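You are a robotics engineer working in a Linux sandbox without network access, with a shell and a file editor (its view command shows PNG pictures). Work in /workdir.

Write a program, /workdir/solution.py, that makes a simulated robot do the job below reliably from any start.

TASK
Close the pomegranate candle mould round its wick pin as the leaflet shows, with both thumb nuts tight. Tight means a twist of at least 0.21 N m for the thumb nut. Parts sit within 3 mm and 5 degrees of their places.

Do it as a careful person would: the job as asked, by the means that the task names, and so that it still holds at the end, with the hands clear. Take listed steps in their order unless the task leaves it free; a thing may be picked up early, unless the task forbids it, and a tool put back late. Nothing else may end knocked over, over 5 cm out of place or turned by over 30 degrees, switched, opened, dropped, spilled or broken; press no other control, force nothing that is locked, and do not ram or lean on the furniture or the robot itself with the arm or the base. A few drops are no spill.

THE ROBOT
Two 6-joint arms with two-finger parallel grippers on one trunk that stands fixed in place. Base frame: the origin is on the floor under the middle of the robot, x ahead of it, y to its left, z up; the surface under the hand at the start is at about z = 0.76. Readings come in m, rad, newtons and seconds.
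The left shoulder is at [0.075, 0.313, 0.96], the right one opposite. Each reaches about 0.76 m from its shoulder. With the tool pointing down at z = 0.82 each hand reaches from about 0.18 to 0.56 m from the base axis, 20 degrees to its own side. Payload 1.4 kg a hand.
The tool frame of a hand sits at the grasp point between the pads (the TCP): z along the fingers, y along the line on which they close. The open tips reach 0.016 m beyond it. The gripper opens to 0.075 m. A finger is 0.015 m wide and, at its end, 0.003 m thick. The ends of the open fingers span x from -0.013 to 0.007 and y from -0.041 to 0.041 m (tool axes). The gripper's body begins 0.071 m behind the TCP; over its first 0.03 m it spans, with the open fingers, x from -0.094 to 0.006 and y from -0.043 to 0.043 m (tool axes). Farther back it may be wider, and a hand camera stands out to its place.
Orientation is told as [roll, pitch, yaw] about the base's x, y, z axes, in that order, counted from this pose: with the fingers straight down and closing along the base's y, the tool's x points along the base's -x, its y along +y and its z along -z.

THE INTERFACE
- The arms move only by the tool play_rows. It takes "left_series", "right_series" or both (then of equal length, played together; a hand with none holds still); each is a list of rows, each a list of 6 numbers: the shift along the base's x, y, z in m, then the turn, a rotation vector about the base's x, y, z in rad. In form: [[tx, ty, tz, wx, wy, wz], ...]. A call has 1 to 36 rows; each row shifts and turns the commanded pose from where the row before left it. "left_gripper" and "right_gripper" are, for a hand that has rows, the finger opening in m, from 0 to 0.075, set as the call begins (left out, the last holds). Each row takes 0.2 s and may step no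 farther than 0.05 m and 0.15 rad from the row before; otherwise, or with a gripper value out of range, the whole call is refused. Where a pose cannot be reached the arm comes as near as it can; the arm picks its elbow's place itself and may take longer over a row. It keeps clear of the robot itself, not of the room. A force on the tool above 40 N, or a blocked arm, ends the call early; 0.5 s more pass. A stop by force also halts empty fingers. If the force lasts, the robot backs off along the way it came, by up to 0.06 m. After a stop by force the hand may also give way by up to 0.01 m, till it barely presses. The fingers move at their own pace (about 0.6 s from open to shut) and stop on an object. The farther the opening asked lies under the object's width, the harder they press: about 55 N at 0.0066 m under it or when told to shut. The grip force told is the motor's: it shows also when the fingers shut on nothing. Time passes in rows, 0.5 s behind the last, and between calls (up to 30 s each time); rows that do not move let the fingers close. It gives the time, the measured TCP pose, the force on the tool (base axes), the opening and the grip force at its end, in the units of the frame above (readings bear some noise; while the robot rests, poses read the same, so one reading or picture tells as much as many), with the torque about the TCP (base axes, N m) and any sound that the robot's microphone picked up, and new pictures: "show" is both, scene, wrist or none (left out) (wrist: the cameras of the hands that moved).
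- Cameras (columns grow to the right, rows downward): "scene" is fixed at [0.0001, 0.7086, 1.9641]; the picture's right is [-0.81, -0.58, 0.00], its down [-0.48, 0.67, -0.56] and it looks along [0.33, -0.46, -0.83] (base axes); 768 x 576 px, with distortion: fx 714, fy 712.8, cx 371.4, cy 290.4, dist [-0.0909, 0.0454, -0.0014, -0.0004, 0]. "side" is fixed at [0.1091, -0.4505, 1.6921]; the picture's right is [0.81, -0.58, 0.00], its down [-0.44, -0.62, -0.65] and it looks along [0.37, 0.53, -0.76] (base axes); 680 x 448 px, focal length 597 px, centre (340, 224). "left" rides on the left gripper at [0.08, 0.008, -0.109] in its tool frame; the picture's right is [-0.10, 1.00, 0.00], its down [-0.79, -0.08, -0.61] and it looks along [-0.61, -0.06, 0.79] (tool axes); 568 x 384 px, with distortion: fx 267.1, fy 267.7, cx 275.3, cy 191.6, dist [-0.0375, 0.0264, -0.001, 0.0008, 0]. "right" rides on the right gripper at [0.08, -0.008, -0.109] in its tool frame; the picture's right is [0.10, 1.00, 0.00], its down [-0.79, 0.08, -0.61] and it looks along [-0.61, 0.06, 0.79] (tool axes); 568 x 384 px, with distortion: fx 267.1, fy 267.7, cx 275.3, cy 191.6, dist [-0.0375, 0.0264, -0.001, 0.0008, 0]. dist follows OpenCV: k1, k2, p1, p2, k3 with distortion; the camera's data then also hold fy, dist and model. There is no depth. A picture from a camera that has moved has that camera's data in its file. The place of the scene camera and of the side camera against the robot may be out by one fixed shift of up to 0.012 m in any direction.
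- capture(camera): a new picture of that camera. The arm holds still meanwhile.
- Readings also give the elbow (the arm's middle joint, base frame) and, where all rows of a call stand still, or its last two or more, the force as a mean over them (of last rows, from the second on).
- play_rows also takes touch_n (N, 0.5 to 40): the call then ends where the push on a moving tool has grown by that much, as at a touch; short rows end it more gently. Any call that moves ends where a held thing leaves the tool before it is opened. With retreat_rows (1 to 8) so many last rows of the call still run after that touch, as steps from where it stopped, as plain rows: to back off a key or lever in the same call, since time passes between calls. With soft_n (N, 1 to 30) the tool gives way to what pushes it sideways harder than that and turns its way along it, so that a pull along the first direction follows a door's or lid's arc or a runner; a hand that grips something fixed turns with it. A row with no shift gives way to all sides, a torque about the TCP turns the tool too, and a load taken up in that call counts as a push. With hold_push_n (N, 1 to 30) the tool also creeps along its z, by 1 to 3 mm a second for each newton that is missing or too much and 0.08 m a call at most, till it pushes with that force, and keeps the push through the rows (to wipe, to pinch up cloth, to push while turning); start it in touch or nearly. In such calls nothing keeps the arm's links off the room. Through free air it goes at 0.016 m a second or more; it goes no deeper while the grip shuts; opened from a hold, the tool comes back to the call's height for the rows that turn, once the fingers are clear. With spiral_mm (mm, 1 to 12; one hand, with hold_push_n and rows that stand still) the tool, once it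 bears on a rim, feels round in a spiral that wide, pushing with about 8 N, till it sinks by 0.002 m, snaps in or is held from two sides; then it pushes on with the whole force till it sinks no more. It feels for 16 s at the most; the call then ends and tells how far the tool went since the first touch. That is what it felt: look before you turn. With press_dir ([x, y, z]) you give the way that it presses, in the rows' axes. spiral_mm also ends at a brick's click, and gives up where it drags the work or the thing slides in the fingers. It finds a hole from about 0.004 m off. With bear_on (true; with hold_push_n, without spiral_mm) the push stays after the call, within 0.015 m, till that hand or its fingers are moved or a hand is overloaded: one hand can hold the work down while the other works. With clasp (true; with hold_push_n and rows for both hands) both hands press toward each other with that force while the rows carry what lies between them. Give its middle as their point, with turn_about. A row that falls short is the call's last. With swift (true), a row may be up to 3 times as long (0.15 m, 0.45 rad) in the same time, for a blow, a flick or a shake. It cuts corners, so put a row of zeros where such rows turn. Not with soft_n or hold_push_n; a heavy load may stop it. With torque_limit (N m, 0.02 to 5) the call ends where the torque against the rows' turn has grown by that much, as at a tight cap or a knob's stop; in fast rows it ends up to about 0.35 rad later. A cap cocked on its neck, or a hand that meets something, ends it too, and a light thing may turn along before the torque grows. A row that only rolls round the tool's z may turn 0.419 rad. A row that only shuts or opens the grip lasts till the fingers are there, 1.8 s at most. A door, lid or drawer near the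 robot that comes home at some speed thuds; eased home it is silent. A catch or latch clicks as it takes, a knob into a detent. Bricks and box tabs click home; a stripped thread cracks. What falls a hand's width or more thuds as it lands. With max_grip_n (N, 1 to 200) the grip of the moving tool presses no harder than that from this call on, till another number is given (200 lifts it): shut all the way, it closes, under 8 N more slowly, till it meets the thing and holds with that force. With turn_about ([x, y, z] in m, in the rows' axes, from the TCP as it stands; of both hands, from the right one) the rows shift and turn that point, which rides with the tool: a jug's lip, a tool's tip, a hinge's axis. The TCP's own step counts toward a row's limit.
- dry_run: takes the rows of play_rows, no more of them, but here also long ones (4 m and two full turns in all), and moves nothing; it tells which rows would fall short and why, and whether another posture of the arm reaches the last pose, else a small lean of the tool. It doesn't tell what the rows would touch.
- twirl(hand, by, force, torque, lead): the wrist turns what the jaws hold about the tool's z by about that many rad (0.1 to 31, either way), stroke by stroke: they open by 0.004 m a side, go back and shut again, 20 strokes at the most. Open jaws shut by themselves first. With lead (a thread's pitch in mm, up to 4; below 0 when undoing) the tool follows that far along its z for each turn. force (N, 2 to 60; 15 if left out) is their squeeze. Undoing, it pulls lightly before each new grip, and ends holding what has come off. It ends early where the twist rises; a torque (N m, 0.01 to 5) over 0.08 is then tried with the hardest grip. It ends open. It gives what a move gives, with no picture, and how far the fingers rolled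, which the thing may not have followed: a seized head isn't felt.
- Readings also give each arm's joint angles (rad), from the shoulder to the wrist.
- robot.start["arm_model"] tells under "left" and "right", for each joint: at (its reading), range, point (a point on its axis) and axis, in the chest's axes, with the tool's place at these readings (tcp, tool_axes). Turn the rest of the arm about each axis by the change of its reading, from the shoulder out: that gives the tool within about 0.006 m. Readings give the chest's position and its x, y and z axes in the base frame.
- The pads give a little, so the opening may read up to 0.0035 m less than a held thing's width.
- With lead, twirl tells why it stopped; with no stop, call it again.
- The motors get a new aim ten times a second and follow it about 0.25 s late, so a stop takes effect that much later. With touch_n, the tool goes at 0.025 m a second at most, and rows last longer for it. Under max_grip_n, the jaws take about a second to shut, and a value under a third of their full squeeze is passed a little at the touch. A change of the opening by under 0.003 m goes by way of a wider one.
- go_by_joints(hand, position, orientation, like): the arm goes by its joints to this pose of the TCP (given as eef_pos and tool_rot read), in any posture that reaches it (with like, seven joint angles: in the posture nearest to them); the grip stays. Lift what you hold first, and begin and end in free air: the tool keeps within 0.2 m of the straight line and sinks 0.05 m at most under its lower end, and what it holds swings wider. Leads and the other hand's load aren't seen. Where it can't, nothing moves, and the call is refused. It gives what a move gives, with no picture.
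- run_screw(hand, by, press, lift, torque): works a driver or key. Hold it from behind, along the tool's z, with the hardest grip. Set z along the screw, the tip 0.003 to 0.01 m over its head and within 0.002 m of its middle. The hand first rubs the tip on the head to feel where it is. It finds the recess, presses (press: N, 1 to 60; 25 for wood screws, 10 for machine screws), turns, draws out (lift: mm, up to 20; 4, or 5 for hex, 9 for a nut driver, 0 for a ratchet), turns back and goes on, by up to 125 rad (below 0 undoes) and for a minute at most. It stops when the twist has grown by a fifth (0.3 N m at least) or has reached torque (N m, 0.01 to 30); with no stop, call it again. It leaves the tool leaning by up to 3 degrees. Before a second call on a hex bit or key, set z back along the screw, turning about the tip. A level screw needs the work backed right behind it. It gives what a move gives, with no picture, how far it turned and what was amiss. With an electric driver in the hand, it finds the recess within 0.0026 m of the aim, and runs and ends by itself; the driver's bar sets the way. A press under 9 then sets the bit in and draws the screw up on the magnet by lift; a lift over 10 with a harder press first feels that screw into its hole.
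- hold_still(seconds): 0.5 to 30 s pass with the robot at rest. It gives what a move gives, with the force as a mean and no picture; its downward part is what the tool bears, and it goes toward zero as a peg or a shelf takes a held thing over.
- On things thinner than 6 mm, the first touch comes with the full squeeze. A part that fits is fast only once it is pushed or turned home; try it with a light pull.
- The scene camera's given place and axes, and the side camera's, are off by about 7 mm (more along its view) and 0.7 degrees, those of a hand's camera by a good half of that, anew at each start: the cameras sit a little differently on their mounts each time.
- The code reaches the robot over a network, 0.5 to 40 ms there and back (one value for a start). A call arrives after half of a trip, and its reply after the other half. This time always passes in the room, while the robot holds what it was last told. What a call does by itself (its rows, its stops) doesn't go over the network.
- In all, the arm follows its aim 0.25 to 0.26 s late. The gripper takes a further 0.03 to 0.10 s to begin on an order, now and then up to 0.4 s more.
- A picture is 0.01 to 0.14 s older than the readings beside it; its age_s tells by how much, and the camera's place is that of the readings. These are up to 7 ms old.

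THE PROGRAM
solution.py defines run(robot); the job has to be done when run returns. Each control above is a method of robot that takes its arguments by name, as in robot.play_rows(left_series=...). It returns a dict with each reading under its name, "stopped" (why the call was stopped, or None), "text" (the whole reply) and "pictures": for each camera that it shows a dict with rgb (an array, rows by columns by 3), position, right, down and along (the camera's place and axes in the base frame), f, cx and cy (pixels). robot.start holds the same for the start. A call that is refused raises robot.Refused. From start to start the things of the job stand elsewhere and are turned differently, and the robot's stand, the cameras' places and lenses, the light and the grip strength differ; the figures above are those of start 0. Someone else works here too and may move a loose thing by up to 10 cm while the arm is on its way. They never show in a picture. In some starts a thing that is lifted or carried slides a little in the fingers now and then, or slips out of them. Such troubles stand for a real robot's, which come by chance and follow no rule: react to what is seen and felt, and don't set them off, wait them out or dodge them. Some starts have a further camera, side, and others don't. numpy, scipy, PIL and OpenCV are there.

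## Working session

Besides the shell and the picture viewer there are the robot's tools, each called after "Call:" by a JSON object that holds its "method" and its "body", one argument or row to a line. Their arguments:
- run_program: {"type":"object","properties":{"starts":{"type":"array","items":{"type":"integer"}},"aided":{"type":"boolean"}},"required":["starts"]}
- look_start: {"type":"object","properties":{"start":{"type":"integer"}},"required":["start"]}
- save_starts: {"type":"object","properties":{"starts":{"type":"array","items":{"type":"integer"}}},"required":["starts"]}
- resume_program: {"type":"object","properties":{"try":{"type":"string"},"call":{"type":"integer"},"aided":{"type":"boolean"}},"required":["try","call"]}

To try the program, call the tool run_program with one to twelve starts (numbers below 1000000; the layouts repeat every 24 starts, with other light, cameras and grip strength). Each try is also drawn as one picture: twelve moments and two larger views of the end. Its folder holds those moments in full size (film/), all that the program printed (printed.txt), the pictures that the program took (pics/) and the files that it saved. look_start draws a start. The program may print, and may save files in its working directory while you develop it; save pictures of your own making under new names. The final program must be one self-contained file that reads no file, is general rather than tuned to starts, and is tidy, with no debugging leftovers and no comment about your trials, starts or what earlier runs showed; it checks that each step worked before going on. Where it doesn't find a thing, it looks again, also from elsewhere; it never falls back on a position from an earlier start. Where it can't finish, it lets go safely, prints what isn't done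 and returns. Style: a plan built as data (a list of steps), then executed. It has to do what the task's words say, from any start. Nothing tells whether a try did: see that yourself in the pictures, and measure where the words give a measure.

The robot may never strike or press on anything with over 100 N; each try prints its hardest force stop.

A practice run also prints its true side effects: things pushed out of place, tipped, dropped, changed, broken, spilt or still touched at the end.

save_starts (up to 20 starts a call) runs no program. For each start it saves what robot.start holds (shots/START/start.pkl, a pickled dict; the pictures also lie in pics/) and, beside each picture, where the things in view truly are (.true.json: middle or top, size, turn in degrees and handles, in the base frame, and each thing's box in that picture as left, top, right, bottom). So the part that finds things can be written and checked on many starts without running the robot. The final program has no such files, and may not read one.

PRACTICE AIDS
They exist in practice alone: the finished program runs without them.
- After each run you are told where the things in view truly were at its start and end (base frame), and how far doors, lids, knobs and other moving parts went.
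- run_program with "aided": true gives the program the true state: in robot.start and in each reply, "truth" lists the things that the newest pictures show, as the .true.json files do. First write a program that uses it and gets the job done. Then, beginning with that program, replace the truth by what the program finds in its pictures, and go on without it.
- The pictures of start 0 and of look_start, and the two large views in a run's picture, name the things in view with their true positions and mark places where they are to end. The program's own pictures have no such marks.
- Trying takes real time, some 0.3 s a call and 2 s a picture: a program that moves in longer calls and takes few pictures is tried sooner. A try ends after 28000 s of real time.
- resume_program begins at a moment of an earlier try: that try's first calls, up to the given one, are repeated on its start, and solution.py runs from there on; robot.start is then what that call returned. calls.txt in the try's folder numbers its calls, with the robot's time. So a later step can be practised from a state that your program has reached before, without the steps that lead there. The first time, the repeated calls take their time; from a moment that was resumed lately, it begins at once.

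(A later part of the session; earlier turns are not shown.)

Call:
{"method": "run_program", "body": {
  "starts": [270,266,241,4,5,6,15,18,21,22,23,16],
  "aided": true
}}

```text
start 270: the program ran to its end; ended at 590 s after 378 calls; force stops 0; side effects: none; picture: runs/038_start270/film.png
truly, at the start (base frame, m): mould clamp plate middle [0.442, 0.024, 0.803], turned -90.0 degrees; lower mould half middle [0.494, 0.176, 0.786], turned 23.0 degrees; wick pin middle [0.528, 0.28, 0.816], turned -83.0 degrees; upper mould half middle [0.47, -0.32, 0.784], turned 14.0 degrees; thumb nut middle [0.635, -0.172, 0.778], turned -7.0 degrees; thumb nut middle [0.694, -0.266, 0.769], turned -121.0 degrees; sponge middle [0.225, -0.63, 0.776]; lower mould board middle [0.468, 0.271, 0.775], turned -82.0 degrees; trivet middle [0.45, -0.71, 0.769], turned -85.0 degrees; candle snuffer middle [0.258, -0.77, 0.775], turned 174.0 degrees; upper mould board middle [0.526, -0.249, 0.764], turned -77.0 degrees; steel wax pitcher middle [0.613, -0.526, 0.808], turned 60.0 degrees; craft stick middle [0.482, 0.474, 0.761], turned -91.0 degrees
truly, at the end (base frame, m): mould clamp plate middle [0.442, 0.024, 0.803], turned -90.0 degrees; lower mould half middle [0.442, 0.024, 0.791], turned -90.0 degrees; wick pin middle [0.444, 0.022, 0.818], turned -98.0 degrees; upper mould half middle [0.442, 0.025, 0.823], turned -90.0 degrees; thumb nut middle [0.442, 0.07, 0.853], turned -23.0 degrees; thumb nut middle [0.442, -0.022, 0.853], turned -111.0 degrees; sponge middle [0.225, -0.63, 0.776]; craft stick middle [0.482, 0.474, 0.761], turned -91.0 degrees; lower mould board middle [0.468, 0.271, 0.775], turned -82.0 degrees; craft stick middle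 [0.512, 0.469, 0.761], turned -88.0 degrees; craft stick middle [0.537, 0.497, 0.761], turned -81.0 degrees; craft stick middle [0.582, 0.465, 0.761], turned -66.0 degrees; upper mould board middle [0.523, -0.249, 0.764], turned -77.0 degrees; trivet middle [0.45, -0.71, 0.769], turned -85.0 degrees; steel wax pitcher middle [0.613, -0.526, 0.808], turned 60.0 degrees; candle snuffer middle [0.258, -0.77, 0.775], turned 174.0 degrees
truly, parts that move: left hot plate heat dial turns from 210 (shut) to 0 (open) degrees: 210 at the start, 210 to 210 on the way, 210 at the end; kitchen scale tare button slides from 0 (shut) to 2 (open) mm: -0 at the start, -0 to -0 on the way, -0 at the end
The wick pin stands within 2.6 degrees of upright.
   put aside upper mould half
   draw near thumb nut [ 703.2 -247.4  756.5]
   draw near thumb nut [ 642.1 -157.2  766.5]
The mould is closed and both thumb nuts are tight.
01:45:01 calls 378 pics 84 real 787s (moves 656, pics 69)

start 266: the program ran to its end; ended at 713 s after 464 calls; force stops 0; side effects: none; picture: runs/038_start266/film.png
truly, at the start (base frame, m): mould clamp plate middle [0.474, 0.041, 0.803], turned -82.0 degrees; lower mould half middle [0.381, 0.225, 0.786], turned 105.0 degrees; wick pin middle [0.533, 0.277, 0.816], turned -92.0 degrees; upper mould half middle [0.422, -0.22, 0.784], turned -155.0 degrees; thumb nut middle [0.644, -0.329, 0.778], turned -91.0 degrees; thumb nut middle [0.546, -0.103, 0.769], turned -114.0 degrees; sponge middle [0.225, -0.63, 0.776]; craft stick middle [0.47, 0.485, 0.761], turned -92.0 degrees; craft stick middle [0.483, 0.474, 0.761], turned -92.0 degrees; craft stick middle [0.497, 0.491, 0.761], turned -90.0 degrees; craft stick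 middle [0.512, 0.469, 0.761], turned -88.0 degrees; craft stick middle [0.537, 0.497, 0.761], turned -81.0 degrees; lower mould board middle [0.472, 0.278, 0.775], turned -92.0 degrees; candle snuffer middle [0.257, -0.77, 0.775], turned 174.0 degrees; trivet middle [0.45, -0.71, 0.769], turned -85.0 degrees; kitchen scale tare button middle [0.164, 0.775, 0.779], slid to -0.0 (shut 0.0, open 0.002)
truly, at the end (base frame, m): mould clamp plate middle [0.475, 0.041, 0.803], turned -82.0 degrees; lower mould half middle [0.475, 0.041, 0.791], turned 98.0 degrees; wick pin middle [0.477, 0.04, 0.818], turned -112.0 degrees; upper mould half middle [0.475, 0.042, 0.823], turned -82.0 degrees; thumb nut middle [0.469, 0.087, 0.853], turned 138.0 degrees; thumb nut middle [0.481, -0.004, 0.853], turned 171.0 degrees; craft stick middle [0.47, 0.485, 0.761], turned -92.0 degrees; sponge middle [0.225, -0.63, 0.776]; craft stick middle [0.483, 0.474, 0.761], turned -92.0 degrees; craft stick middle [0.497, 0.491, 0.761], turned -90.0 degrees; lower mould board middle [0.472, 0.278, 0.775], turned -92.0 degrees; craft stick middle [0.512, 0.469, 0.761], turned -88.0 degrees; craft stick middle [0.537, 0.497, 0.761], turned -81.0 degrees; upper mould board middle [0.534, -0.267, 0.764], turned -91.0 degrees; craft stick middle [0.582, 0.465, 0.761], turned -66.0 degrees; steel wax pitcher middle [0.613, -0.526, 0.808], turned 60.0 degrees
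truly, parts that move: kitchen scale tare button slides from 0 (shut) to 2 (open) mm: -0 at the start, -0 to -0 on the way, -0 at the end; left hot plate heat dial turns from 210 (shut) to 0 (open) degrees: 210 at the start, 210 to 210 on the way, 210 at the end
The wick pin stands within 2.6 degrees of upright.
To start the first thumb nut: the thumb nut isn't where it was.
To start the second thumb nut: the thumb nut slipped out of the fingers.
To start the second thumb nut: the thumb nut slipped out of the fingers.
   put aside thumb nut
   put aside thumb nut
To start the second thumb nut: the thumb nut slipped out of the fingers.
The mould is closed and both thumb nuts are tight.
01:46:56 calls 464 pics 103 real 899s (moves 736, pics 79)

start 241: the program ran to its end; ended at 599 s after 379 calls; force stops 0; side effects: none; picture: runs/038_start241/film.png
truly, at the start (base frame, m): mould clamp plate middle [0.447, 0.057, 0.803], turned 179.0 degrees; lower mould half middle [0.437, 0.326, 0.786], turned 20.0 degrees; wick pin middle [0.543, 0.264, 0.816], turned -98.0 degrees; upper mould half middle [0.435, -0.146, 0.784], turned 59.0 degrees; thumb nut middle [0.649, -0.332, 0.769], turned -65.0 degrees; thumb nut middle [0.617, -0.204, 0.778], turned 155.0 degrees; sponge middle [0.225, -0.63, 0.776]; lower mould board middle [0.483, 0.272, 0.775], turned -98.0 degrees; candle snuffer middle [0.257, -0.77, 0.775], turned 174.0 degrees; trivet middle [0.45, -0.71, 0.769], turned -85.0 degrees; upper mould board middle [0.51, -0.24, 0.764], turned -90.0 degrees; steel wax pitcher middle [0.613, -0.526, 0.808], turned 60.0 degrees; craft stick middle [0.483, 0.474, 0.761], turned -92.0 degrees
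truly, at the end (base frame, m): mould clamp plate middle [0.447, 0.057, 0.803], turned 179.0 degrees; lower mould half middle [0.447, 0.057, 0.791], turned -1.0 degrees; wick pin middle [0.449, 0.055, 0.818], turned -130.0 degrees; upper mould half middle [0.447, 0.057, 0.823], turned 179.0 degrees; thumb nut middle [0.493, 0.056, 0.853], turned -56.0 degrees; thumb nut middle [0.401, 0.057, 0.853], turned 146.0 degrees; craft stick middle [0.47, 0.485, 0.761], turned -92.0 degrees; sponge middle [0.225, -0.63, 0.776]; craft stick middle [0.483, 0.474, 0.761], turned -92.0 degrees; craft stick middle [0.497, 0.491, 0.761], turned -90.0 degrees; craft stick middle [0.512, 0.469, 0.761], turned -88.0 degrees; lower mould board middle [0.483, 0.272, 0.775], turned -98.0 degrees; craft stick middle [0.537, 0.497, 0.761], turned -81.0 degrees; upper mould board middle [0.494, -0.234, 0.764], turned -94.0 degrees; craft stick middle [0.582, 0.465, 0.761], turned -66.0 degrees; trivet middle [0.45, -0.71, 0.769], turned -85.0 degrees
truly, parts that move: kitchen scale tare button slides from 0 (shut) to 2 (open) mm: -0 at the start, -0 to -0 on the way, -0 at the end; left hot plate heat dial turns from 210 (shut) to 0 (open) degrees: 210 at the start, 210 to 210 on the way, 210 at the end
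The wick pin stands within 0.9 degrees of upright.
   put aside upper mould half
   draw near thumb nut [ 659.1 -322.5  757.6]
The mould is closed and both thumb nuts are tight.
01:45:21 calls 379 pics 77 real 836s (moves 699, pics 63)

start 4: the program ran to its end; ended at 666 s after 414 calls; force stops 0; side effects: none; picture: runs/038_start4/film.png
truly, at the start (base frame, m): mould clamp plate middle [0.451, 0.046, 0.803], turned -101.0 degrees; lower mould half middle [0.633, 0.243, 0.786], turned -86.0 degrees; wick pin middle [0.569, 0.276, 0.815], turned -91.0 degrees; upper mould half middle [0.641, -0.263, 0.784], turned -8.0 degrees; thumb nut middle [0.536, -0.359, 0.769], turned 51.0 degrees; thumb nut middle [0.517, -0.13, 0.778], turned -111.0 degrees; sponge middle [0.225, -0.63, 0.776]; craft stick middle [0.47, 0.485, 0.761], turned -92.0 degrees; craft stick middle [0.483, 0.474, 0.761], turned -92.0 degrees; craft stick middle [0.497, 0.491, 0.761], turned -90.0 degrees; craft stick middle [0.512, 0.469, 0.761], turned -88.0 degrees; craft stick middle [0.537, 0.497, 0.761], turned -81.0 degrees; candle snuffer middle [0.257, -0.77, 0.775], turned 174.0 degrees; trivet middle [0.45, -0.71, 0.769], turned -85.0 degrees; lower mould board middle [0.508, 0.276, 0.775], turned -91.0 degrees; craft stick middle [0.582, 0.465, 0.761], turned -66.0 degrees
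truly, at the end (base frame, m): mould clamp plate middle [0.451, 0.046, 0.803], turned -101.0 degrees; lower mould half middle [0.452, 0.046, 0.791], turned -101.0 degrees; wick pin middle [0.452, 0.046, 0.818], turned -121.0 degrees; upper mould half middle [0.452, 0.046, 0.823], turned -101.0 degrees; thumb nut middle [0.46, 0.091, 0.853], turned 81.0 degrees; thumb nut middle [0.443, 0.001, 0.853], turned 170.0 degrees; sponge middle [0.225, -0.63, 0.776]; craft stick middle [0.47, 0.485, 0.761], turned -92.0 degrees; craft stick middle [0.483, 0.474, 0.761], turned -92.0 degrees; craft stick middle [0.497, 0.491, 0.761], turned -90.0 degrees; craft stick middle [0.512, 0.469, 0.761], turned -88.0 degrees; lower mould board middle [0.508, 0.276, 0.775], turned -91.0 degrees; craft stick middle [0.537, 0.497, 0.761], turned -81.0 degrees; upper mould board middle [0.516, -0.223, 0.764], turned -90.0 degrees; craft stick middle [0.582, 0.465, 0.761], turned -66.0 degrees; steel wax pitcher middle [0.613, -0.526, 0.808], turned 60.0 degrees
truly, parts that move: kitchen scale tare button slides from 0 (shut) to 2 (open) mm: -0 at the start, -0 to -0 on the way, -0 at the end; left hot plate heat dial turns from 210 (shut) to 0 (open) degrees: 210 at the start, 210 to 210 on the way, 210 at the end
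   draw near lower mould half [643.9 232.  767.3]
   put aside lower mould half
The wick pin stands within 2.2 degrees of upright.
   draw near upper mould half [ 637.5 -280.4  771.6]
   put aside upper mould half
To start the second thumb nut: the thumb nut isn't where it was.
The mould is closed and both thumb nuts are tight.
01:45:29 calls 414 pics 88 real 844s (moves 701, pics 70)

start 5: the program ran to its end; ended at 503 s after 321 calls; force stops 1, the hardest at 40 N; side effects: none; picture: runs/038_start5/film.png
truly, at the start (base frame, m): mould clamp plate middle [0.43, 0.063, 0.803], turned -170.0 degrees; lower mould half middle [0.546, 0.326, 0.786], turned -88.0 degrees; wick pin middle [0.57, 0.244, 0.816], turned -90.0 degrees; upper mould half middle [0.624, -0.333, 0.784], turned -125.0 degrees; thumb nut middle [0.55, -0.303, 0.778], turned -86.0 degrees; thumb nut middle [0.65, -0.17, 0.778], turned -77.0 degrees; sponge middle [0.225, -0.63, 0.776]; lower mould board middle [0.509, 0.243, 0.775], turned -90.0 degrees; trivet middle [0.45, -0.71, 0.769], turned -85.0 degrees; candle snuffer middle [0.257, -0.77, 0.775], turned 174.0 degrees; upper mould board middle [0.527, -0.245, 0.764], turned -93.0 degrees; steel wax pitcher middle [0.613, -0.526, 0.808], turned 60.0 degrees; craft stick middle [0.483, 0.474, 0.761], turned -92.0 degrees; craft stick middle [0.47, 0.485, 0.761], turned -92.0 degrees
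truly, at the end (base frame, m): mould clamp plate middle [0.43, 0.063, 0.803], turned -170.0 degrees; lower mould half middle [0.43, 0.063, 0.791], turned 10.0 degrees; wick pin middle [0.429, 0.064, 0.818], turned -121.0 degrees; upper mould half middle [0.429, 0.062, 0.823], turned -170.0 degrees; thumb nut middle [0.475, 0.071, 0.853], turned -143.0 degrees; thumb nut middle [0.384, 0.055, 0.853], turned -86.0 degrees; craft stick middle [0.47, 0.485, 0.761], turned -92.0 degrees; craft stick middle [0.483, 0.474, 0.761], turned -92.0 degrees; sponge middle [0.225, -0.63, 0.776]; craft stick middle [0.497, 0.491, 0.761], turned -90.0 degrees; craft stick middle [0.512, 0.469, 0.761], turned -88.0 degrees; craft stick middle [0.537, 0.497, 0.761], turned -81.0 degrees; lower mould board middle [0.509, 0.243, 0.775], turned -90.0 degrees; upper mould board middle [0.527, -0.245, 0.764], turned -93.0 degrees; craft stick middle [0.582, 0.465, 0.761], turned -66.0 degrees; steel wax pitcher middle [0.613, -0.526, 0.808], turned 60.0 degrees
truly, parts that move: left hot plate heat dial turns from 210 (shut) to 0 (open) degrees: 210 at the start, 210 to 210 on the way, 210 at the end
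The wick pin stands within 1.7 degrees of upright.
   draw near thumb nut [ 641.1 -174.2  767.6]
The mould is closed and both thumb nuts are tight.
01:42:51 calls 321 pics 73 real 660s (moves 547, pics 61)

start 6: the program ran to its end; ended at 606 s after 383 calls; force stops 0; side effects: none; picture: runs/038_start6/film.png
truly, at the start (base frame, m): mould clamp plate middle [0.442, 0.024, 0.803], turned -90.0 degrees; lower mould half middle [0.494, 0.176, 0.786], turned 23.0 degrees; wick pin middle [0.528, 0.28, 0.816], turned -83.0 degrees; upper mould half middle [0.469, -0.321, 0.784], turned 14.0 degrees; thumb nut middle [0.635, -0.172, 0.778], turned -7.0 degrees; thumb nut middle [0.694, -0.266, 0.769], turned -121.0 degrees; sponge middle [0.225, -0.63, 0.776]; craft stick middle [0.47, 0.485, 0.761], turned -92.0 degrees; craft stick middle [0.483, 0.474, 0.761], turned -92.0 degrees; craft stick middle [0.497, 0.491, 0.761], turned -90.0 degrees; craft stick middle [0.512, 0.469, 0.761], turned -88.0 degrees; trivet middle [0.45, -0.71, 0.769], turned -85.0 degrees; craft stick middle [0.537, 0.497, 0.761], turned -81.0 degrees; candle snuffer middle [0.257, -0.77, 0.775], turned 174.0 degrees; lower mould board middle [0.468, 0.271, 0.775], turned -83.0 degrees; upper mould board middle [0.525, -0.25, 0.764], turned -77.0 degrees
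truly, at the end (base frame, m): mould clamp plate middle [0.442, 0.024, 0.803], turned -90.0 degrees; lower mould half middle [0.442, 0.025, 0.791], turned -90.0 degrees; wick pin middle [0.44, 0.025, 0.818], turned -109.0 degrees; upper mould half middle [0.443, 0.024, 0.823], turned -90.0 degrees; thumb nut middle [0.442, 0.07, 0.853], turned -23.0 degrees; thumb nut middle [0.442, -0.022, 0.853], turned -174.0 degrees; craft stick middle [0.47, 0.485, 0.761], turned -92.0 degrees; sponge middle [0.225, -0.63, 0.776]; craft stick middle [0.483, 0.474, 0.761], turned -92.0 degrees; craft stick middle [0.497, 0.491, 0.761], turned -90.0 degrees; lower mould board middle [0.468, 0.271, 0.775], turned -82.0 degrees; craft stick middle [0.512, 0.469, 0.761], turned -88.0 degrees; craft stick middle [0.537, 0.497, 0.761], turned -81.0 degrees; craft stick middle [0.582, 0.465, 0.761], turned -66.0 degrees; upper mould board middle [0.525, -0.25, 0.764], turned -77.0 degrees; trivet middle [0.45, -0.71, 0.769], turned -85.0 degrees
truly, parts that move: left hot plate heat dial turns from 210 (shut) to 0 (open) degrees: 210 at the start, 210 to 210 on the way, 210 at the end; kitchen scale tare button slides from 0 (shut) to 2 (open) mm: -0 at the start, -0 to -0 on the way, -0 at the end
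The wick pin stands within 2.5 degrees of upright.
   put aside upper mould half
   draw near thumb nut [ 700.  -250.9  758. ]
To start the first thumb nut: the thumb nut isn't where it was.
   draw near thumb nut [ 726.2 -192.2  757.5]
   draw near thumb nut [ 640.9 -159.2  767.4]
The mould is closed and both thumb nuts are tight.
01:45:27 calls 383 pics 86 real 816s (moves 677, pics 70)

start 15: the program ran to its end; ended at 1079 s after 675 calls; force stops 0; side effects: none; picture: runs/038_start15/film.png
truly, at the start (base frame, m): mould clamp plate middle [0.441, -0.025, 0.803], turned -85.0 degrees; lower mould half middle [0.4, 0.14, 0.786], turned -99.0 degrees; wick pin middle [0.591, 0.186, 0.816], turned -90.0 degrees; upper mould half middle [0.475, -0.335, 0.784], turned 106.0 degrees; thumb nut middle [0.559, -0.366, 0.778], turned 104.0 degrees; thumb nut middle [0.692, -0.329, 0.769], turned -34.0 degrees; craft stick middle [0.47, 0.435, 0.761], turned -92.0 degrees; craft stick middle [0.483, 0.424, 0.761], turned -92.0 degrees; craft stick middle [0.497, 0.441, 0.761], turned -90.0 degrees; craft stick middle [0.512, 0.419, 0.761], turned -88.0 degrees; craft stick middle [0.537, 0.447, 0.761], turned -81.0 degrees; upper mould board middle [0.521, -0.287, 0.764], turned -82.0 degrees; craft stick middle [0.582, 0.415, 0.761], turned -66.0 degrees; kitchen scale middle [0.25, 0.78, 0.769], turned -90.0 degrees; lower mould board middle [0.53, 0.186, 0.775], turned -90.0 degrees; wax pellet tub middle [0.445, 0.79, 0.815], turned -70.0 degrees
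truly, at the end (base frame, m): mould clamp plate middle [0.441, -0.025, 0.803], turned -85.0 degrees; lower mould half middle [0.441, -0.026, 0.791], turned -85.0 degrees; wick pin middle [0.441, -0.026, 0.818], turned -124.0 degrees; upper mould half middle [0.442, -0.025, 0.823], turned -85.0 degrees; thumb nut middle [0.446, -0.071, 0.853], turned 131.0 degrees; thumb nut middle [0.737, -0.31, 0.772], turned -85.0 degrees; craft stick middle [0.47, 0.435, 0.761], turned -92.0 degrees; craft stick middle [0.483, 0.424, 0.761], turned -92.0 degrees; craft stick middle [0.497, 0.441, 0.761], turned -90.0 degrees; craft stick middle [0.512, 0.419, 0.761], turned -88.0 degrees; upper mould board middle [0.491, -0.284, 0.764], turned -86.0 degrees; craft stick middle [0.537, 0.447, 0.761], turned -81.0 degrees; sponge middle [0.225, -0.68, 0.776]; craft stick middle [0.582, 0.415, 0.761], turned -66.0 degrees; lower mould board middle [0.53, 0.186, 0.775], turned -90.0 degrees; steel wax pitcher middle [0.613, -0.576, 0.808], turned 60.0 degrees
truly, parts that move: kitchen scale tare button slides from 0 (shut) to 2 (open) mm: -0 at the start, -0 to -0 on the way, -0 at the end; left hot plate heat dial turns from 210 (shut) to 0 (open) degrees: 210 at the start, 210 to 210 on the way, 210 at the end
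The wick pin stands within 0.1 degrees of upright.
To start the first thumb nut: the thumb nut isn't where it was.
   draw near thumb nut [ 691.3 -327.5  758.9]
To start the second thumb nut: the thumb nut slipped out of the fingers.
To start the second thumb nut: the thumb nut is nowhere to be seen.
To start the second thumb nut: the thumb nut is nowhere to be seen.
To start the second thumb nut: the thumb nut is nowhere to be seen.
To start the second thumb nut: the thumb nut is nowhere to be seen.
To start the second thumb nut: the thumb nut is nowhere to be seen.
To start the second thumb nut: the thumb nut is nowhere to be seen.
To start the second thumb nut: the thumb nut is nowhere to be seen.
Not done: start the second thumb nut.
01:51:39 calls 675 pics 191 real 1242s (moves 971, pics 144)

start 18: the program ran to its end; ended at 526 s after 329 calls; force stops 0; side effects: none; picture: runs/038_start18/film.png
truly, at the start (base frame, m): mould clamp plate middle [0.449, 0.112, 0.803], turned -69.0 degrees; lower mould half middle [0.376, 0.402, 0.786], turned -173.0 degrees; wick pin middle [0.529, 0.354, 0.816], turned -86.0 degrees; upper mould half middle [0.406, -0.087, 0.784], turned -105.0 degrees; thumb nut middle [0.633, -0.215, 0.778], turned 129.0 degrees; thumb nut middle [0.649, -0.133, 0.778], turned 19.0 degrees; sponge middle [0.225, -0.53, 0.776]; lower mould board middle [0.469, 0.349, 0.775], turned -86.0 degrees; trivet middle [0.45, -0.61, 0.769], turned -85.0 degrees; candle snuffer middle [0.257, -0.67, 0.775], turned 174.0 degrees; steel wax pitcher middle [0.613, -0.426, 0.808], turned 60.0 degrees; craft stick middle [0.483, 0.574, 0.761], turned -92.0 degrees; craft stick middle [0.47, 0.585, 0.761], turned -92.0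 degrees; craft stick middle [0.512, 0.569, 0.761], turned -88.0 degrees; steel wax pitcher middle [0.599, -0.637, 0.808], turned 30.0 degrees; craft stick middle [0.497, 0.591, 0.761], turned -90.0 degrees
truly, at the end (base frame, m): mould clamp plate middle [0.449, 0.112, 0.803], turned -69.0 degrees; lower mould half middle [0.449, 0.112, 0.791], turned 111.0 degrees; wick pin middle [0.449, 0.115, 0.818], turned -109.0 degrees; upper mould half middle [0.449, 0.112, 0.823], turned -69.0 degrees; thumb nut middle [0.465, 0.069, 0.853], turned 83.0 degrees; thumb nut middle [0.432, 0.155, 0.853], turned -5.0 degrees; sponge middle [0.225, -0.53, 0.776]; lower mould board middle [0.469, 0.349, 0.775], turned -86.0 degrees; craft stick middle [0.47, 0.585, 0.761], turned -92.0 degrees; trivet middle [0.45, -0.61, 0.769], turned -85.0 degrees; craft stick middle [0.483, 0.574, 0.761], turned -92.0 degrees; candle snuffer middle [0.257, -0.67, 0.775], turned 174.0 degrees; craft stick middle [0.512, 0.569, 0.761], turned -88.0 degrees; craft stick middle [0.497, 0.591, 0.761], turned -90.0 degrees; craft stick middle [0.537, 0.597, 0.761], turned -81.0 degrees; steel wax pitcher middle [0.613, -0.426, 0.808], turned 60.0 degrees
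truly, parts that move: left hot plate heat dial turns from 210 (shut) to 0 (open) degrees: 210 at the start, 210 to 210 on the way, 210 at the end; right hot plate heat dial turns from 210 (shut) to 0 (open) degrees: 210 at the start, 210 to 210 on the way, 210 at the end
The wick pin stands within 2.6 degrees of upright.
To start the first thumb nut: the thumb nut isn't where it was.
   draw near thumb nut [ 644.6 -130.7  765.6]
The mould is closed and both thumb nuts are tight.
01:42:53 calls 329 pics 77 real 715s (moves 590, pics 61)

start 21: the program ran to its end; ended at 570 s after 359 calls; force stops 0; side effects: none; picture: runs/038_start21/film.png
truly, at the start (base frame, m): mould clamp plate middle [0.456, 0.106, 0.803], turned -90.0 degrees; lower mould half middle [0.435, 0.383, 0.786], turned -157.0 degrees; wick pin middle [0.59, 0.326, 0.816], turned -93.0 degrees; upper mould half middle [0.431, -0.275, 0.784], turned 133.0 degrees; thumb nut middle [0.533, -0.233, 0.778], turned 50.0 degrees; thumb nut middle [0.636, 0.016, 0.769], turned -166.0 degrees; craft stick middle [0.47, 0.535, 0.761], turned -92.0 degrees; craft stick middle [0.482, 0.524, 0.761], turned -91.0 degrees; craft stick middle [0.497, 0.541, 0.761], turned -90.0 degrees; craft stick middle [0.512, 0.519, 0.761], turned -88.0 degrees; upper mould board middle [0.521, -0.207, 0.764], turned -84.0 degrees; craft stick middle [0.537, 0.547, 0.761], turned -81.0 degrees; lower mould board middle [0.529, 0.328, 0.775], turned -93.0 degrees; craft stick middle [0.582, 0.515, 0.761], turned -66.0 degrees; kitchen scale middle [0.25, 0.88, 0.769], turned -90.0 degrees
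truly, at the end (base frame, m): mould clamp plate middle [0.456, 0.106, 0.803], turned -90.0 degrees; lower mould half middle [0.456, 0.106, 0.791], turned 90.0 degrees; wick pin middle [0.456, 0.106, 0.818], turned -90.0 degrees; upper mould half middle [0.456, 0.106, 0.823], turned -90.0 degrees; thumb nut middle [0.456, 0.06, 0.853], turned -5.0 degrees; thumb nut middle [0.455, 0.152, 0.853], turned 141.0 degrees; sponge middle [0.225, -0.58, 0.776]; craft stick middle [0.47, 0.535, 0.761], turned -92.0 degrees; craft stick middle [0.482, 0.524, 0.761], turned -91.0 degrees; craft stick middle [0.497, 0.541, 0.761], turned -90.0 degrees; craft stick middle [0.512, 0.519, 0.761], turned -88.0 degrees; lower mould board middle [0.529, 0.328, 0.775], turned -93.0 degrees; trivet middle [0.45, -0.66, 0.769], turned -85.0 degrees; craft stick middle [0.537, 0.547, 0.761], turned -81.0 degrees; candle snuffer middle [0.258, -0.72, 0.775], turned 174.0 degrees; steel wax pitcher middle [0.613, -0.476, 0.808], turned 60.0 degrees
truly, parts that move: left hot plate heat dial turns from 210 (shut) to 0 (open) degrees: 210 at the start, 210 to 210 on the way, 210 at the end
The wick pin stands within 0.8 degrees of upright.
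   draw near thumb nut [639.6   9.6 756.6]
The mould is closed and both thumb nuts are tight.
01:43:50 calls 359 pics 82 real 773s (moves 635, pics 66)

start 22: the program ran to its end; ended at 599 s after 384 calls; force stops 0; side effects: none; picture: runs/038_start22/film.png
truly, at the start (base frame, m): mould clamp plate middle [0.454, -0.119, 0.803], turned -63.0 degrees; lower mould half middle [0.442, 0.226, 0.786], turned -161.0 degrees; wick pin middle [0.493, 0.161, 0.816], turned -85.0 degrees; upper mould half middle [0.449, -0.4, 0.784], turned -162.0 degrees; thumb nut middle [0.672, -0.212, 0.769], turned -121.0 degrees; thumb nut middle [0.599, -0.346, 0.778], turned -64.0 degrees; lower mould board middle [0.432, 0.155, 0.775], turned -85.0 degrees; upper mould board middle [0.51, -0.34, 0.764], turned -90.0 degrees; craft stick middle [0.483, 0.374, 0.761], turned -92.0 degrees; craft stick middle [0.47, 0.385, 0.761], turned -92.0 degrees
truly, at the end (base frame, m): mould clamp plate middle [0.454, -0.119, 0.803], turned -63.0 degrees; lower mould half middle [0.454, -0.119, 0.791], turned 116.0 degrees; wick pin middle [0.455, -0.121, 0.818], turned -52.0 degrees; upper mould half middle [0.454, -0.119, 0.823], turned -63.0 degrees; thumb nut middle [0.433, -0.078, 0.853], turned -154.0 degrees; thumb nut middle [0.474, -0.16, 0.853], turned -84.0 degrees; craft stick middle [0.47, 0.385, 0.761], turned -92.0 degrees; craft stick middle [0.483, 0.374, 0.761], turned -92.0 degrees; craft stick middle [0.497, 0.391, 0.761], turned -90.0 degrees; upper mould board middle [0.51, -0.34, 0.764], turned -90.0 degrees; craft stick middle [0.512, 0.369, 0.761], turned -88.0 degrees; craft stick middle [0.537, 0.397, 0.761], turned -81.0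 degrees; kitchen scale middle [0.25, 0.73, 0.769], turned -90.0 degrees; lower mould board middle [0.432, 0.155, 0.775], turned -85.0 degrees; craft stick middle [0.582, 0.365, 0.761], turned -66.0 degrees; sponge middle [0.225, -0.73, 0.776]
truly, parts that move: left hot plate heat dial turns from 210 (shut) to 0 (open) degrees: 210 at the start, 210 to 210 on the way, 210 at the end; kitchen scale tare button slides from 0 (shut) to 2 (open) mm: -0 at the start, -0 to -0 on the way, -0 at the end
The wick pin stands within 2.5 degrees of upright.
   draw near thumb nut [ 672.4 -219.2  758.2]
The mould is closed and both thumb nuts are tight.
01:43:53 calls 384 pics 89 real 778s (moves 635, pics 73)

start 23: the program ran to its end; ended at 706 s after 445 calls; force stops 0; side effects: none; picture: runs/038_start23/film.png
truly, at the start (base frame, m): mould clamp plate middle [0.432, 0.135, 0.803], turned -97.0 degrees; lower mould half middle [0.4, 0.322, 0.786], turned 68.0 degrees; wick pin middle [0.556, 0.351, 0.816], turned -94.0 degrees; upper mould half middle [0.488, -0.239, 0.784], turned 11.0 degrees; thumb nut middle [0.599, 0.042, 0.769], turned 44.0 degrees; thumb nut middle [0.63, -0.104, 0.778], turned -18.0 degrees; sponge middle [0.225, -0.53, 0.776]; lower mould board middle [0.495, 0.354, 0.775], turned -94.0 degrees; trivet middle [0.45, -0.61, 0.769], turned -85.0 degrees; candle snuffer middle [0.258, -0.67, 0.775], turned 174.0 degrees; steel wax pitcher middle [0.613, -0.426, 0.808], turned 60.0 degrees; upper mould board middle [0.515, -0.142, 0.764], turned -87.0 degrees; craft stick middle [0.482, 0.574, 0.761], turned -91.0 degrees; craft stick middle [0.47, 0.585, 0.761], turned -92.0 degrees; craft stick middle [0.512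, 0.569, 0.761], turned -88.0 degrees; craft stick middle [0.497, 0.591, 0.761], turned -90.0 degrees
truly, at the end (base frame, m): mould clamp plate middle [0.433, 0.135, 0.803], turned -97.0 degrees; lower mould half middle [0.433, 0.135, 0.791], turned -97.0 degrees; wick pin middle [0.433, 0.132, 0.818], turned -128.0 degrees; upper mould half middle [0.433, 0.135, 0.823], turned -97.0 degrees; thumb nut middle [0.427, 0.09, 0.853], turned -24.0 degrees; thumb nut middle [0.438, 0.181, 0.853], turned 113.0 degrees; sponge middle [0.225, -0.53, 0.776]; lower mould board middle [0.495, 0.354, 0.775], turned -94.0 degrees; candle snuffer middle [0.258, -0.67, 0.775], turned 174.0 degrees; trivet middle [0.45, -0.61, 0.769], turned -85.0 degrees; craft stick middle [0.47, 0.585, 0.761], turned -92.0 degrees; craft stick middle [0.482, 0.574, 0.761], turned -91.0 degrees; craft stick middle [0.512, 0.569, 0.761], turned -88.0 degrees; craft stick middle [0.497, 0.591, 0.761], turned -90.0 degrees; craft stick middle [0.537, 0.597, 0.761], turned -81.0 degrees; steel wax pitcher middle [0.613, -0.426, 0.808], turned 60.0 degrees
truly, parts that move: left hot plate heat dial turns from 210 (shut) to 0 (open) degrees: 210 at the start, 210 to 210 on the way, 210 at the end
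The wick pin stands within 1.5 degrees of upright.
   put aside upper mould half
   draw near thumb nut [614.6  62.8 760.8]
   draw near thumb nut [644.5 -88.5 764. ]
To start the second thumb nut: the thumb nut slipped out of the fingers.
   put aside thumb nut
The mould is closed and both thumb nuts are tight.
01:46:13 calls 445 pics 97 real 891s (moves 737, pics 76)

start 16: the program ran to its end; ended at 507 s after 324 calls; force stops 0; side effects: none; picture: runs/038_start16/film.png
truly, at the start (base frame, m): mould clamp plate middle [0.445, 0.031, 0.803], turned -108.0 degrees; lower mould half middle [0.44, 0.33, 0.786], turned 139.0 degrees; wick pin middle [0.558, 0.258, 0.816], turned -90.0 degrees; upper mould half middle [0.385, -0.173, 0.783], turned 158.0 degrees; thumb nut middle [0.615, -0.065, 0.769], turned 23.0 degrees; thumb nut middle [0.557, -0.286, 0.778], turned -76.0 degrees; sponge middle [0.225, -0.63, 0.776]; lower mould board middle [0.497, 0.258, 0.775], turned -90.0 degrees; upper mould board middle [0.519, -0.251, 0.764], turned -92.0 degrees; trivet middle [0.45, -0.71, 0.769], turned -85.0 degrees; steel wax pitcher middle [0.613, -0.526, 0.808], turned 60.0 degrees; candle snuffer middle [0.257, -0.77, 0.775], turned 174.0 degrees; craft stick middle [0.483, 0.474, 0.761], turned -92.0 degrees; craft stick middle [0.47, 0.485, 0.761], turned -92.0 degrees
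truly, at the end (base frame, m): mould clamp plate middle [0.445, 0.031, 0.803], turned -108.0 degrees; lower mould half middle [0.445, 0.031, 0.791], turned -107.0 degrees; wick pin middle [0.444, 0.033, 0.818], turned -118.0 degrees; upper mould half middle [0.445, 0.031, 0.823], turned -107.0 degrees; thumb nut middle [0.459, 0.075, 0.853], turned 4.0 degrees; thumb nut middle [0.431, -0.013, 0.853], turned -79.0 degrees; craft stick middle [0.47, 0.485, 0.761], turned -92.0 degrees; sponge middle [0.225, -0.63, 0.776]; craft stick middle [0.483, 0.474, 0.761], turned -92.0 degrees; craft stick middle [0.497, 0.491, 0.761], turned -90.0 degrees; craft stick middle [0.512, 0.469, 0.761], turned -88.0 degrees; craft stick middle [0.537, 0.497, 0.761], turned -81.0 degrees; lower mould board middle [0.497, 0.258, 0.775], turned -90.0 degrees; upper mould board middle [0.519, -0.251, 0.764], turned -92.0 degrees; craft stick middle [0.582, 0.465, 0.761], turned -66.0 degrees; steel wax pitcher middle [0.613, -0.526, 0.808], turned 60.0 degrees
truly, parts that move: kitchen scale tare button slides from 0 (shut) to 2 (open) mm: -0 at the start, -0 to -0 on the way, -0 at the end; left hot plate heat dial turns from 210 (shut) to 0 (open) degrees: 210 at the start, 210 to 210 on the way, 210 at the end
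The wick pin stands within 1.2 degrees of upright.
   draw near thumb nut [615.5 -73.7 756.9]
The mould is closed and both thumb nuts are tight.
01:42:47 calls 324 pics 76 real 683s (moves 548, pics 64)
```

```bash
cd /workdir && grep -n "STEP\|##" runs/038_start15/log.txt | head -40; awk '/draw near/{f=1} f{print; n++} n>130{exit}' runs/038_start15/log.txt | cut -c1-190
```

```text
2:[0] == STEP measure the left hand 0s
5:[1] == STEP measure the right hand 1s
8:[2] == STEP get the left arm's bearings 2s
23:[21] == STEP get the right arm's bearings 34s
38:[40] == STEP find the parts 80s
66:[66] == STEP put the lower half over the studs 123s
101:[106] == STEP stand the wick pin in the lower half 211s
147:[152] ## The wick pin stands within 0.1 degrees of upright.
148:[152] == STEP close the mould with the upper half 302s
187:[195] == STEP start the first thumb nut 395s
194:[201] ## To start the first thumb nut: the thumb nut isn't where it was.
238:[250] == STEP start the second thumb nut 534s
239:[250] ##    draw near thumb nut [ 691.3 -327.5  758.9]
270:[289] ## To start the second thumb nut: the thumb nut slipped out of the fingers.
313:[347] ## To start the second thumb nut: the thumb nut is nowhere to be seen.
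347:[397] ## To start the second thumb nut: the thumb nut is nowhere to be seen.
379:[447] ## To start the second thumb nut: the thumb nut is nowhere to be seen.
421:[506] ## To start the second thumb nut: the thumb nut is nowhere to be seen.
461:[565] ## To start the second thumb nut: the thumb nut is nowhere to be seen.
494:[615] ## To start the second thumb nut: the thumb nut is nowhere to be seen.
536:[674] ## To start the second thumb nut: the thumb nut is nowhere to be seen.
537:[674] == STEP take the hands away 1238s
538:[675] ## Not done: start the second thumb nut.
539:[675] ## 01:51:39 calls 675 pics 191 real 1242s (moves 971, pics 144)
[250] ##    draw near thumb nut [ 691.3 -327.5  758.9]
[254]  look r [ 705.8 -325.8  852.8]
[254]     thumb nut m0.72 s1.00 [ 1.6  0.1 -4.1  1.5  0.   1.9] sur1.3 err[ 0.5  1.5 -3.8] tilt 0.6/0
[255]   line z822.0 T lag[ 0.2  0.6 -1.6 -0.2 -0.1  0.1] F[3.  0.1 0.1] Tz0.03 w0.0 e57
[258]  look r [ 706.1 -327.5  820.8]
[258]     thumb nut m0.72 s1.00 [-0.1  0.5  1.9  0.9  0.6  2.6] sur2.0 err[ 0.3  1.9 -2.5] tilt 0.9/0
[259]   line z805.5 T lag[ 0.1 -0.7  0.6 -0.1  0.3 -0.3] F[-4.7  0.5  0.5] Tz-0.01 w0.0 e57
[261]  look r [ 706.1 -328.3  805.5]
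[261]     thumb nut m0.76 s1.00 [-0.  -0.3 -0.  -0.1  0.2  1.2] sur0.5 err[ 0.2  1.8 -2.5] tilt 0.9/0
[262]   line z794.3 T lag[ 0.5 -0.7  2.4 -0.1 -0.1 -0.3] F[-0.1  0.   0.7] Tz-0.01 w0.0 e58
[264]   line z783.8 T lag[ 0.  -0.1 -1.1  0.4 -0.2  0.1] F[-1.1 -0.7  0.8] Tz-0.02 w0.0 e59
[265]   line z788.6  lag[11.2 -1.1  7.7  0.4 -2.8 -0.3] F[4.7 0.1 0.2] Tz0.00 w0.0 e92
[269]  look r [ 540.7 -319.8  906.7]
[269]     rec yellow [ 629.4 -329.1] pin0:0.00 thu0:0.68 thu62:0.48 thu90:0.52 thu180:0.44 0.6s
[272]  look r [ 620.2 -328.3  893. ]
[272]     rec yellow [ 627.7 -329.9] pin0:0.00 thu0:0.73 thu62:0.50 thu90:0.55 thu180:0.41 0.4s
[272]     thumb nut m0.73 s1.00 [-0.   0.  -0.  -0.9  0.3 -0. ] sur0.2 err[ 2.4 -0.2 -4.7] tilt 0.6/3
[272]  grasp thumb nut right lean30 [-4.7  0.  21.2] (0, 0.045) 1.0s
[275]  look r [ 632.  -330.   841.8]
[275]     thumb nut m0.64 s1.00 [-1.5  0.8  2.2 -1.   1.1  0.6] sur0.9 err[ 1.7  0.8 -3.1] tilt 1.4/3
[276]   line z817.8 T lag[-0.3  0.5 -0.4  0.1  0.  -0.1] F[-0.1  0.1  0.7] Tz0.01 w44.4 e54
[278]  look r [ 629.8 -328.5  817.7]
[278]     thumb nut m0.62 s1.00 [-1.2  1.8  1.4  0.3  1.1 -2.7] sur3.5 err[ 0.4  2.2 -1.9] tilt 1.7/3
[279]   line z799.5 T lag[-0.8 -0.8  0.1 -0.  -0.4  0.2] F[-6.1 -0.1 -0.3] Tz0.05 w44.4 e56
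[282]  look r [ 629.2 -328.2  800.4]
[282]     thumb nut m0.61 s1.00 [-0.1  1.1  0.2  0.7 -0.  -2.4] sur2.2 err[ 0.4  2.9 -1.8] tilt 1.5/3
[283]   line z786.9 T lag[-0.6 -0.1  0.4 -0.2  0.3  0.3] F[ 0.1 -1.   0.5] Tz0.00 w44.4 e55
[285]   line z779.0 T lag[ 0.1  0.1 -0.5 -0.1  0.   0. ] F[-2.2  0.6  0.6] Tz0.01 w44.4 e56
[286]   grip w26.6
[287]   line z799.5  lag[ 0.2 -0.  -5.   0.1  0.2 -0.1] F[ 1.8  0.3 -2. ] Tz0.00 w26.6 e54
[288]    STOP stopped in row 11 (right hand): the held thing left the tool; the commanded pose is now the measured one
[289] ## To start the second thumb nut: the thumb nut slipped out of the fingers.
[292]  look r [ 548.5 -390.   896.8]
[292]     rec yellow [ 728.6 -316.1] pin0:0.00 thu0:0.00 thu62:0.47 thu90:0.53 thu180:0.00 0.4s
[295]  look r [ 671.9 -306.9  894.1]
[295]     rec yellow [ 725.5 -308.4] pin0:0.00 thu0:0.00 thu62:0.50 thu90:0.36 thu180:0.00 0.4s
[298]  look r [ 673.  -337.2  894.7]
[298]     rec yellow [ 726.6 -310.7] pin0:0.00 thu0:0.00 thu62:0.50 thu90:0.42 thu180:0.00 0.4s
[301]  look r [ 674.4 -278.6  897.2]
[301]     rec yellow [ 726.7 -302.4] pin0:0.00 thu0:0.00 thu62:0.45 thu90:0.39 thu180:0.00 0.4s
[304]  look r [ 508.7 -321.1  914.6]
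[304]     rec yellow [ 733.2 -314. ] pin0:0.00 thu0:0.00 thu62:0.44 thu90:0.51 thu180:0.00 0.4s
[307]  look r [ 540.8 -469.2  898.5]
[307]     rec yellow [ 474.5 -394.1] pin0:0.00 thu0:0.00 thu62:0.00 thu90:0.00 thu180:0.00 0.3s
[310]  look r [ 352.3 -379.8  921.7]
[313]  look r [ 575.3 -181.2  894.7]
[313]     rec yellow [ 787.4 -190.2] pin0:0.00 thu0:0.00 thu62:0.00 thu90:0.00 thu180:0.00 0.7s
[313]     rec yellow [786.7 -87.2] pin0:0.00 thu0:0.00 thu62:0.00 thu90:0.00 thu180:0.00 0.5s
[313]     rec yellow [474.   58.6] pin0:0.00 thu0:0.00 thu62:0.00 thu90:0.00 thu180:0.00 1.6s
[316]  look r [ 430.4 -152.   921.2]
[319]  look r [ 290.3 -156.2  923. ]
[323]  look l [395.3  86.  921.1]
[323]     rec yellow [ 472.8 -171.2] pin0:0.00 thu0:0.00 thu62:0.00 thu90:0.00 thu180:0.00 1.2s
[326]  look l [538.4 105.2 897. ]
[326]     rec yellow [491.8 374. ] pin0:0.00 thu0:0.00 thu62:0.00 thu90:0.00 thu180:0.00 0.3s
[326]     rec yellow [505. 377.] pin0:0.00 thu0:0.00 thu62:0.00 thu90:0.00 thu180:0.00 0.5s
[326]     rec yellow [530.  409.1] pin0:0.00 thu0:0.00 thu62:0.00 thu90:0.00 thu180:0.00 0.3s
[326]     rec yellow [570.3 392.4] pin0:0.00 thu0:0.00 thu62:0.00 thu90:0.00 thu180:0.00 0.3s
[329]  look l [244.6 141.6 919. ]
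[332]  look l [486.6 236.6 920.5]
[332]     rec yellow [527.5 428.5] pin0:0.00 thu0:0.00 thu62:0.00 thu90:0.00 thu180:0.00 0.4s
[332]     rec yellow [566.  411.1] pin0:0.00 thu0:0.00 thu62:0.00 thu90:0.00 thu180:0.00 0.3s
[335]  look l [361.5 306.  919.9]
[335]     rec yellow [463.7 408.2] pin0:0.00 thu0:0.00 thu62:0.50 thu90:0.00 thu180:0.00 0.4s
[338]  look l [475.7 415.5 891. ]
[338]     rec yellow [470.9 423.6] pin0:0.00 thu0:0.00 thu62:0.00 thu90:0.00 thu180:0.00 0.3s
[341]  look l [461.3 402.3 889.8]
[341]     rec yellow [467.  414.3] pin0:0.00 thu0:0.00 thu62:0.00 thu90:0.00 thu180:0.00 1.0s
[344]  look l [455.6 418.1 891.2]
[344]     rec yellow [467.4 449. ] pin0:0.00 thu0:0.00 thu62:0.00 thu90:0.00 thu180:0.00 0.3s
[347]  look l [566.3 320.8 898. ]
[347]     rec yellow [506.6 390.6] pin0:0.00 thu0:0.00 thu62:0.00 thu90:0.00 thu180:0.00 0.3s
[347]     rec yellow [530.7 426.4] pin0:0.00 thu0:0.00 thu62:0.00 thu90:0.00 thu180:0.00 0.3s
[347]     rec yellow [572.8 401.2] pin0:0.00 thu0:0.00 thu62:0.00 thu90:0.00 thu180:0.00 0.3s
[347] ## To start the second thumb nut: the thumb nut is nowhere to be seen.
[351]  look r [ 553.3 -258.8  898.2]
[351]     rec yellow [ 804.1 -120.3] pin0:0.00 thu0:0.00 thu62:0.00 thu90:0.00 thu180:0.00 0.3s
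[351]     rec yellow [ 732.2 -307.3] pin0:0.00 thu0:0.00 thu62:0.45 thu90:0.48 thu180:0.00 0.3s
[351]     rec yellow [ 805.7 -222.3] pin0:0.00 thu0:0.00 thu62:0.00 thu90:0.00 thu180:0.00 0.3s
[354]  look r [ 672.9 -310.8  900. ]
[354]     rec yellow [ 724.5 -308.5] pin0:0.00 thu0:0.00 thu62:0.49 thu90:0.38 thu180:0.00 0.3s
[357]  look r [ 679.9 -341.3  899.7]
[357]     rec yellow [ 725.2 -312.6] pin0:0.00 thu0:0.00 thu62:0.49 thu90:0.41 thu180:0.00 0.3s
[360]  look r [ 681.  -281.   900.1]
[360]     rec yellow [ 726.7 -303.6] pin0:0.00 thu0:0.32 thu62:0.46 thu90:0.39 thu180:0.00 0.3s
[363]  look r [ 504.  -228.6  914.9]
[366]  look r [ 566.8 -339.9  900.4]
[366]     rec yellow [ 790.  -208.8] pin0:0.00 thu0:0.00 thu62:0.00 thu90:0.00 thu180:0.00 0.3s
[366]     rec yellow [ 732.  -307.3] pin0:0.00 thu0:0.00 thu62:0.48 thu90:0.42 thu180:0.00 0.3s
[369]  look r [ 364.1 -307.8  922.9]
[372]  look r [521.6 -41.8 894.3]
[372]     rec yellow [ 505.2 -168.7] pin0:0.00 thu0:0.00 thu62:0.00 thu90:0.00 thu180:0.00 0.5s
[375]  look r [396.3 -87.7 921.6]
[378]  look r [ 244.2 -100.   923.2]
[382]  look l [427.  152.4 920.6]
[385]  look l [572.4 232.5 897.7]
[388]  look l [283.3 202.4 920.9]
[391]  look l [490.  308.6 920.2]
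[391]     rec yellow [504.3 385.3] pin0:0.00 thu0:0.00 thu62:0.00 thu90:0.00 thu180:0.00 0.2s
[391]     rec yellow [532.1 409.4] pin0:0.00 thu0:0.00 thu62:0.00 thu90:0.00 thu180:0.00 0.2s
[391]     rec yellow [569.7 412.8] pin0:0.00 thu0:0.00 thu62:0.00 thu90:0.00 thu180:0.00 0.2s
[394]  look l [351.5 378.7 919.8]
[394]     rec yellow [463.  443.9] pin0:0.00 thu0:0.00 thu62:0.00 thu90:0.00 thu180:0.00 0.2s
[397]  look l [542.8 450.5 898.7]
[397]     rec yellow [473.  403.5] pin0:0.00 thu0:0.00 thu62:0.00 thu90:0.00 thu180:0.00 0.2s
[397]     rec yellow [525.2 452.1] pin0:0.00 thu0:0.00 thu62:0.00 thu90:0.00 thu180:0.00 0.2s
[397]     rec yellow [553.2 455. ] pin0:0.00 thu0:0.00 thu62:0.00 thu90:0.00 thu180:0.00 0.3s
[397]     rec yellow [465.6 307. ] pin0:0.00 thu0:0.00 thu62:0.00 thu90:0.00 thu180:0.00 0.3s
[397] ## To start the second thumb nut: the thumb nut is nowhere to be seen.
[401]  look r [ 541.1 -325.   910.3]
[404]  look r [ 489.2 -275.2  915.8]
[404]     rec yellow [ 729.8 -317.5] pin0:0.00 thu0:0.00 thu62:0.49 thu90:0.62 thu180:0.00 0.3s
[407]  look r [ 669.4 -308.2  894.3]
[407]     rec yellow [ 726.1 -309.3] pin0:0.00 thu0:0.00 thu62:0.48 thu90:0.39 thu180:0.00 0.3s
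[410]  look r [ 668.4 -338.2  895.4]
[410]     rec yellow [ 726.2 -311.5] pin0:0.00 thu0:0.00 thu62:0.53 thu90:0.43 thu180:0.00 0.3s
[413]  look r [ 670.7 -277.8  899.8]
[413]     rec yellow [ 726.3 -303.8] pin0:0.00 thu0:0.00 thu62:0.48 thu90:0.39 thu180:0.00 0.2s
[416]  look r [ 546.5 -404.5  908.9]
[416]     rec yellow [ 730.7 -310.8] pin0:0.00 thu0:0.00 thu62:0.46 thu90:0.52 thu180:0.00 0.2s
[419]  look r [ 344.1 -342.6  922.9]
[422]  look r [ 535.  -117.5  900.3]
[422]     rec yellow [512.7  69.5] pin0:0.00 thu0:0.00 thu62:0.00 thu90:0.00 thu180:0.00 0.5s
[422]     rec yellow [ 726.  -306.1] pin0:0.00 thu0:0.00 thu62:0.51 thu90:0.45 thu180:0.00 0.2s
[425]  look r [ 400.7 -126.1  923. ]
[428]  look r [ 257.3 -137.   922.7]
[432]  look l [400.1 125.3 921.6]
[435]  look l [546.  171.3 906.7]
[435]     rec yellow [586.8 365.8] pin0:0.00 thu0:0.00 thu62:0.00 thu90:0.00 thu180:0.00 0.3s
[438]  look l [253.1 180.2 920.4]
[438]     rec yellow [461.6 381.7] pin0:0.00 thu0:0.00 thu62:0.38 thu90:0.37 thu180:0.00 0.3s
```

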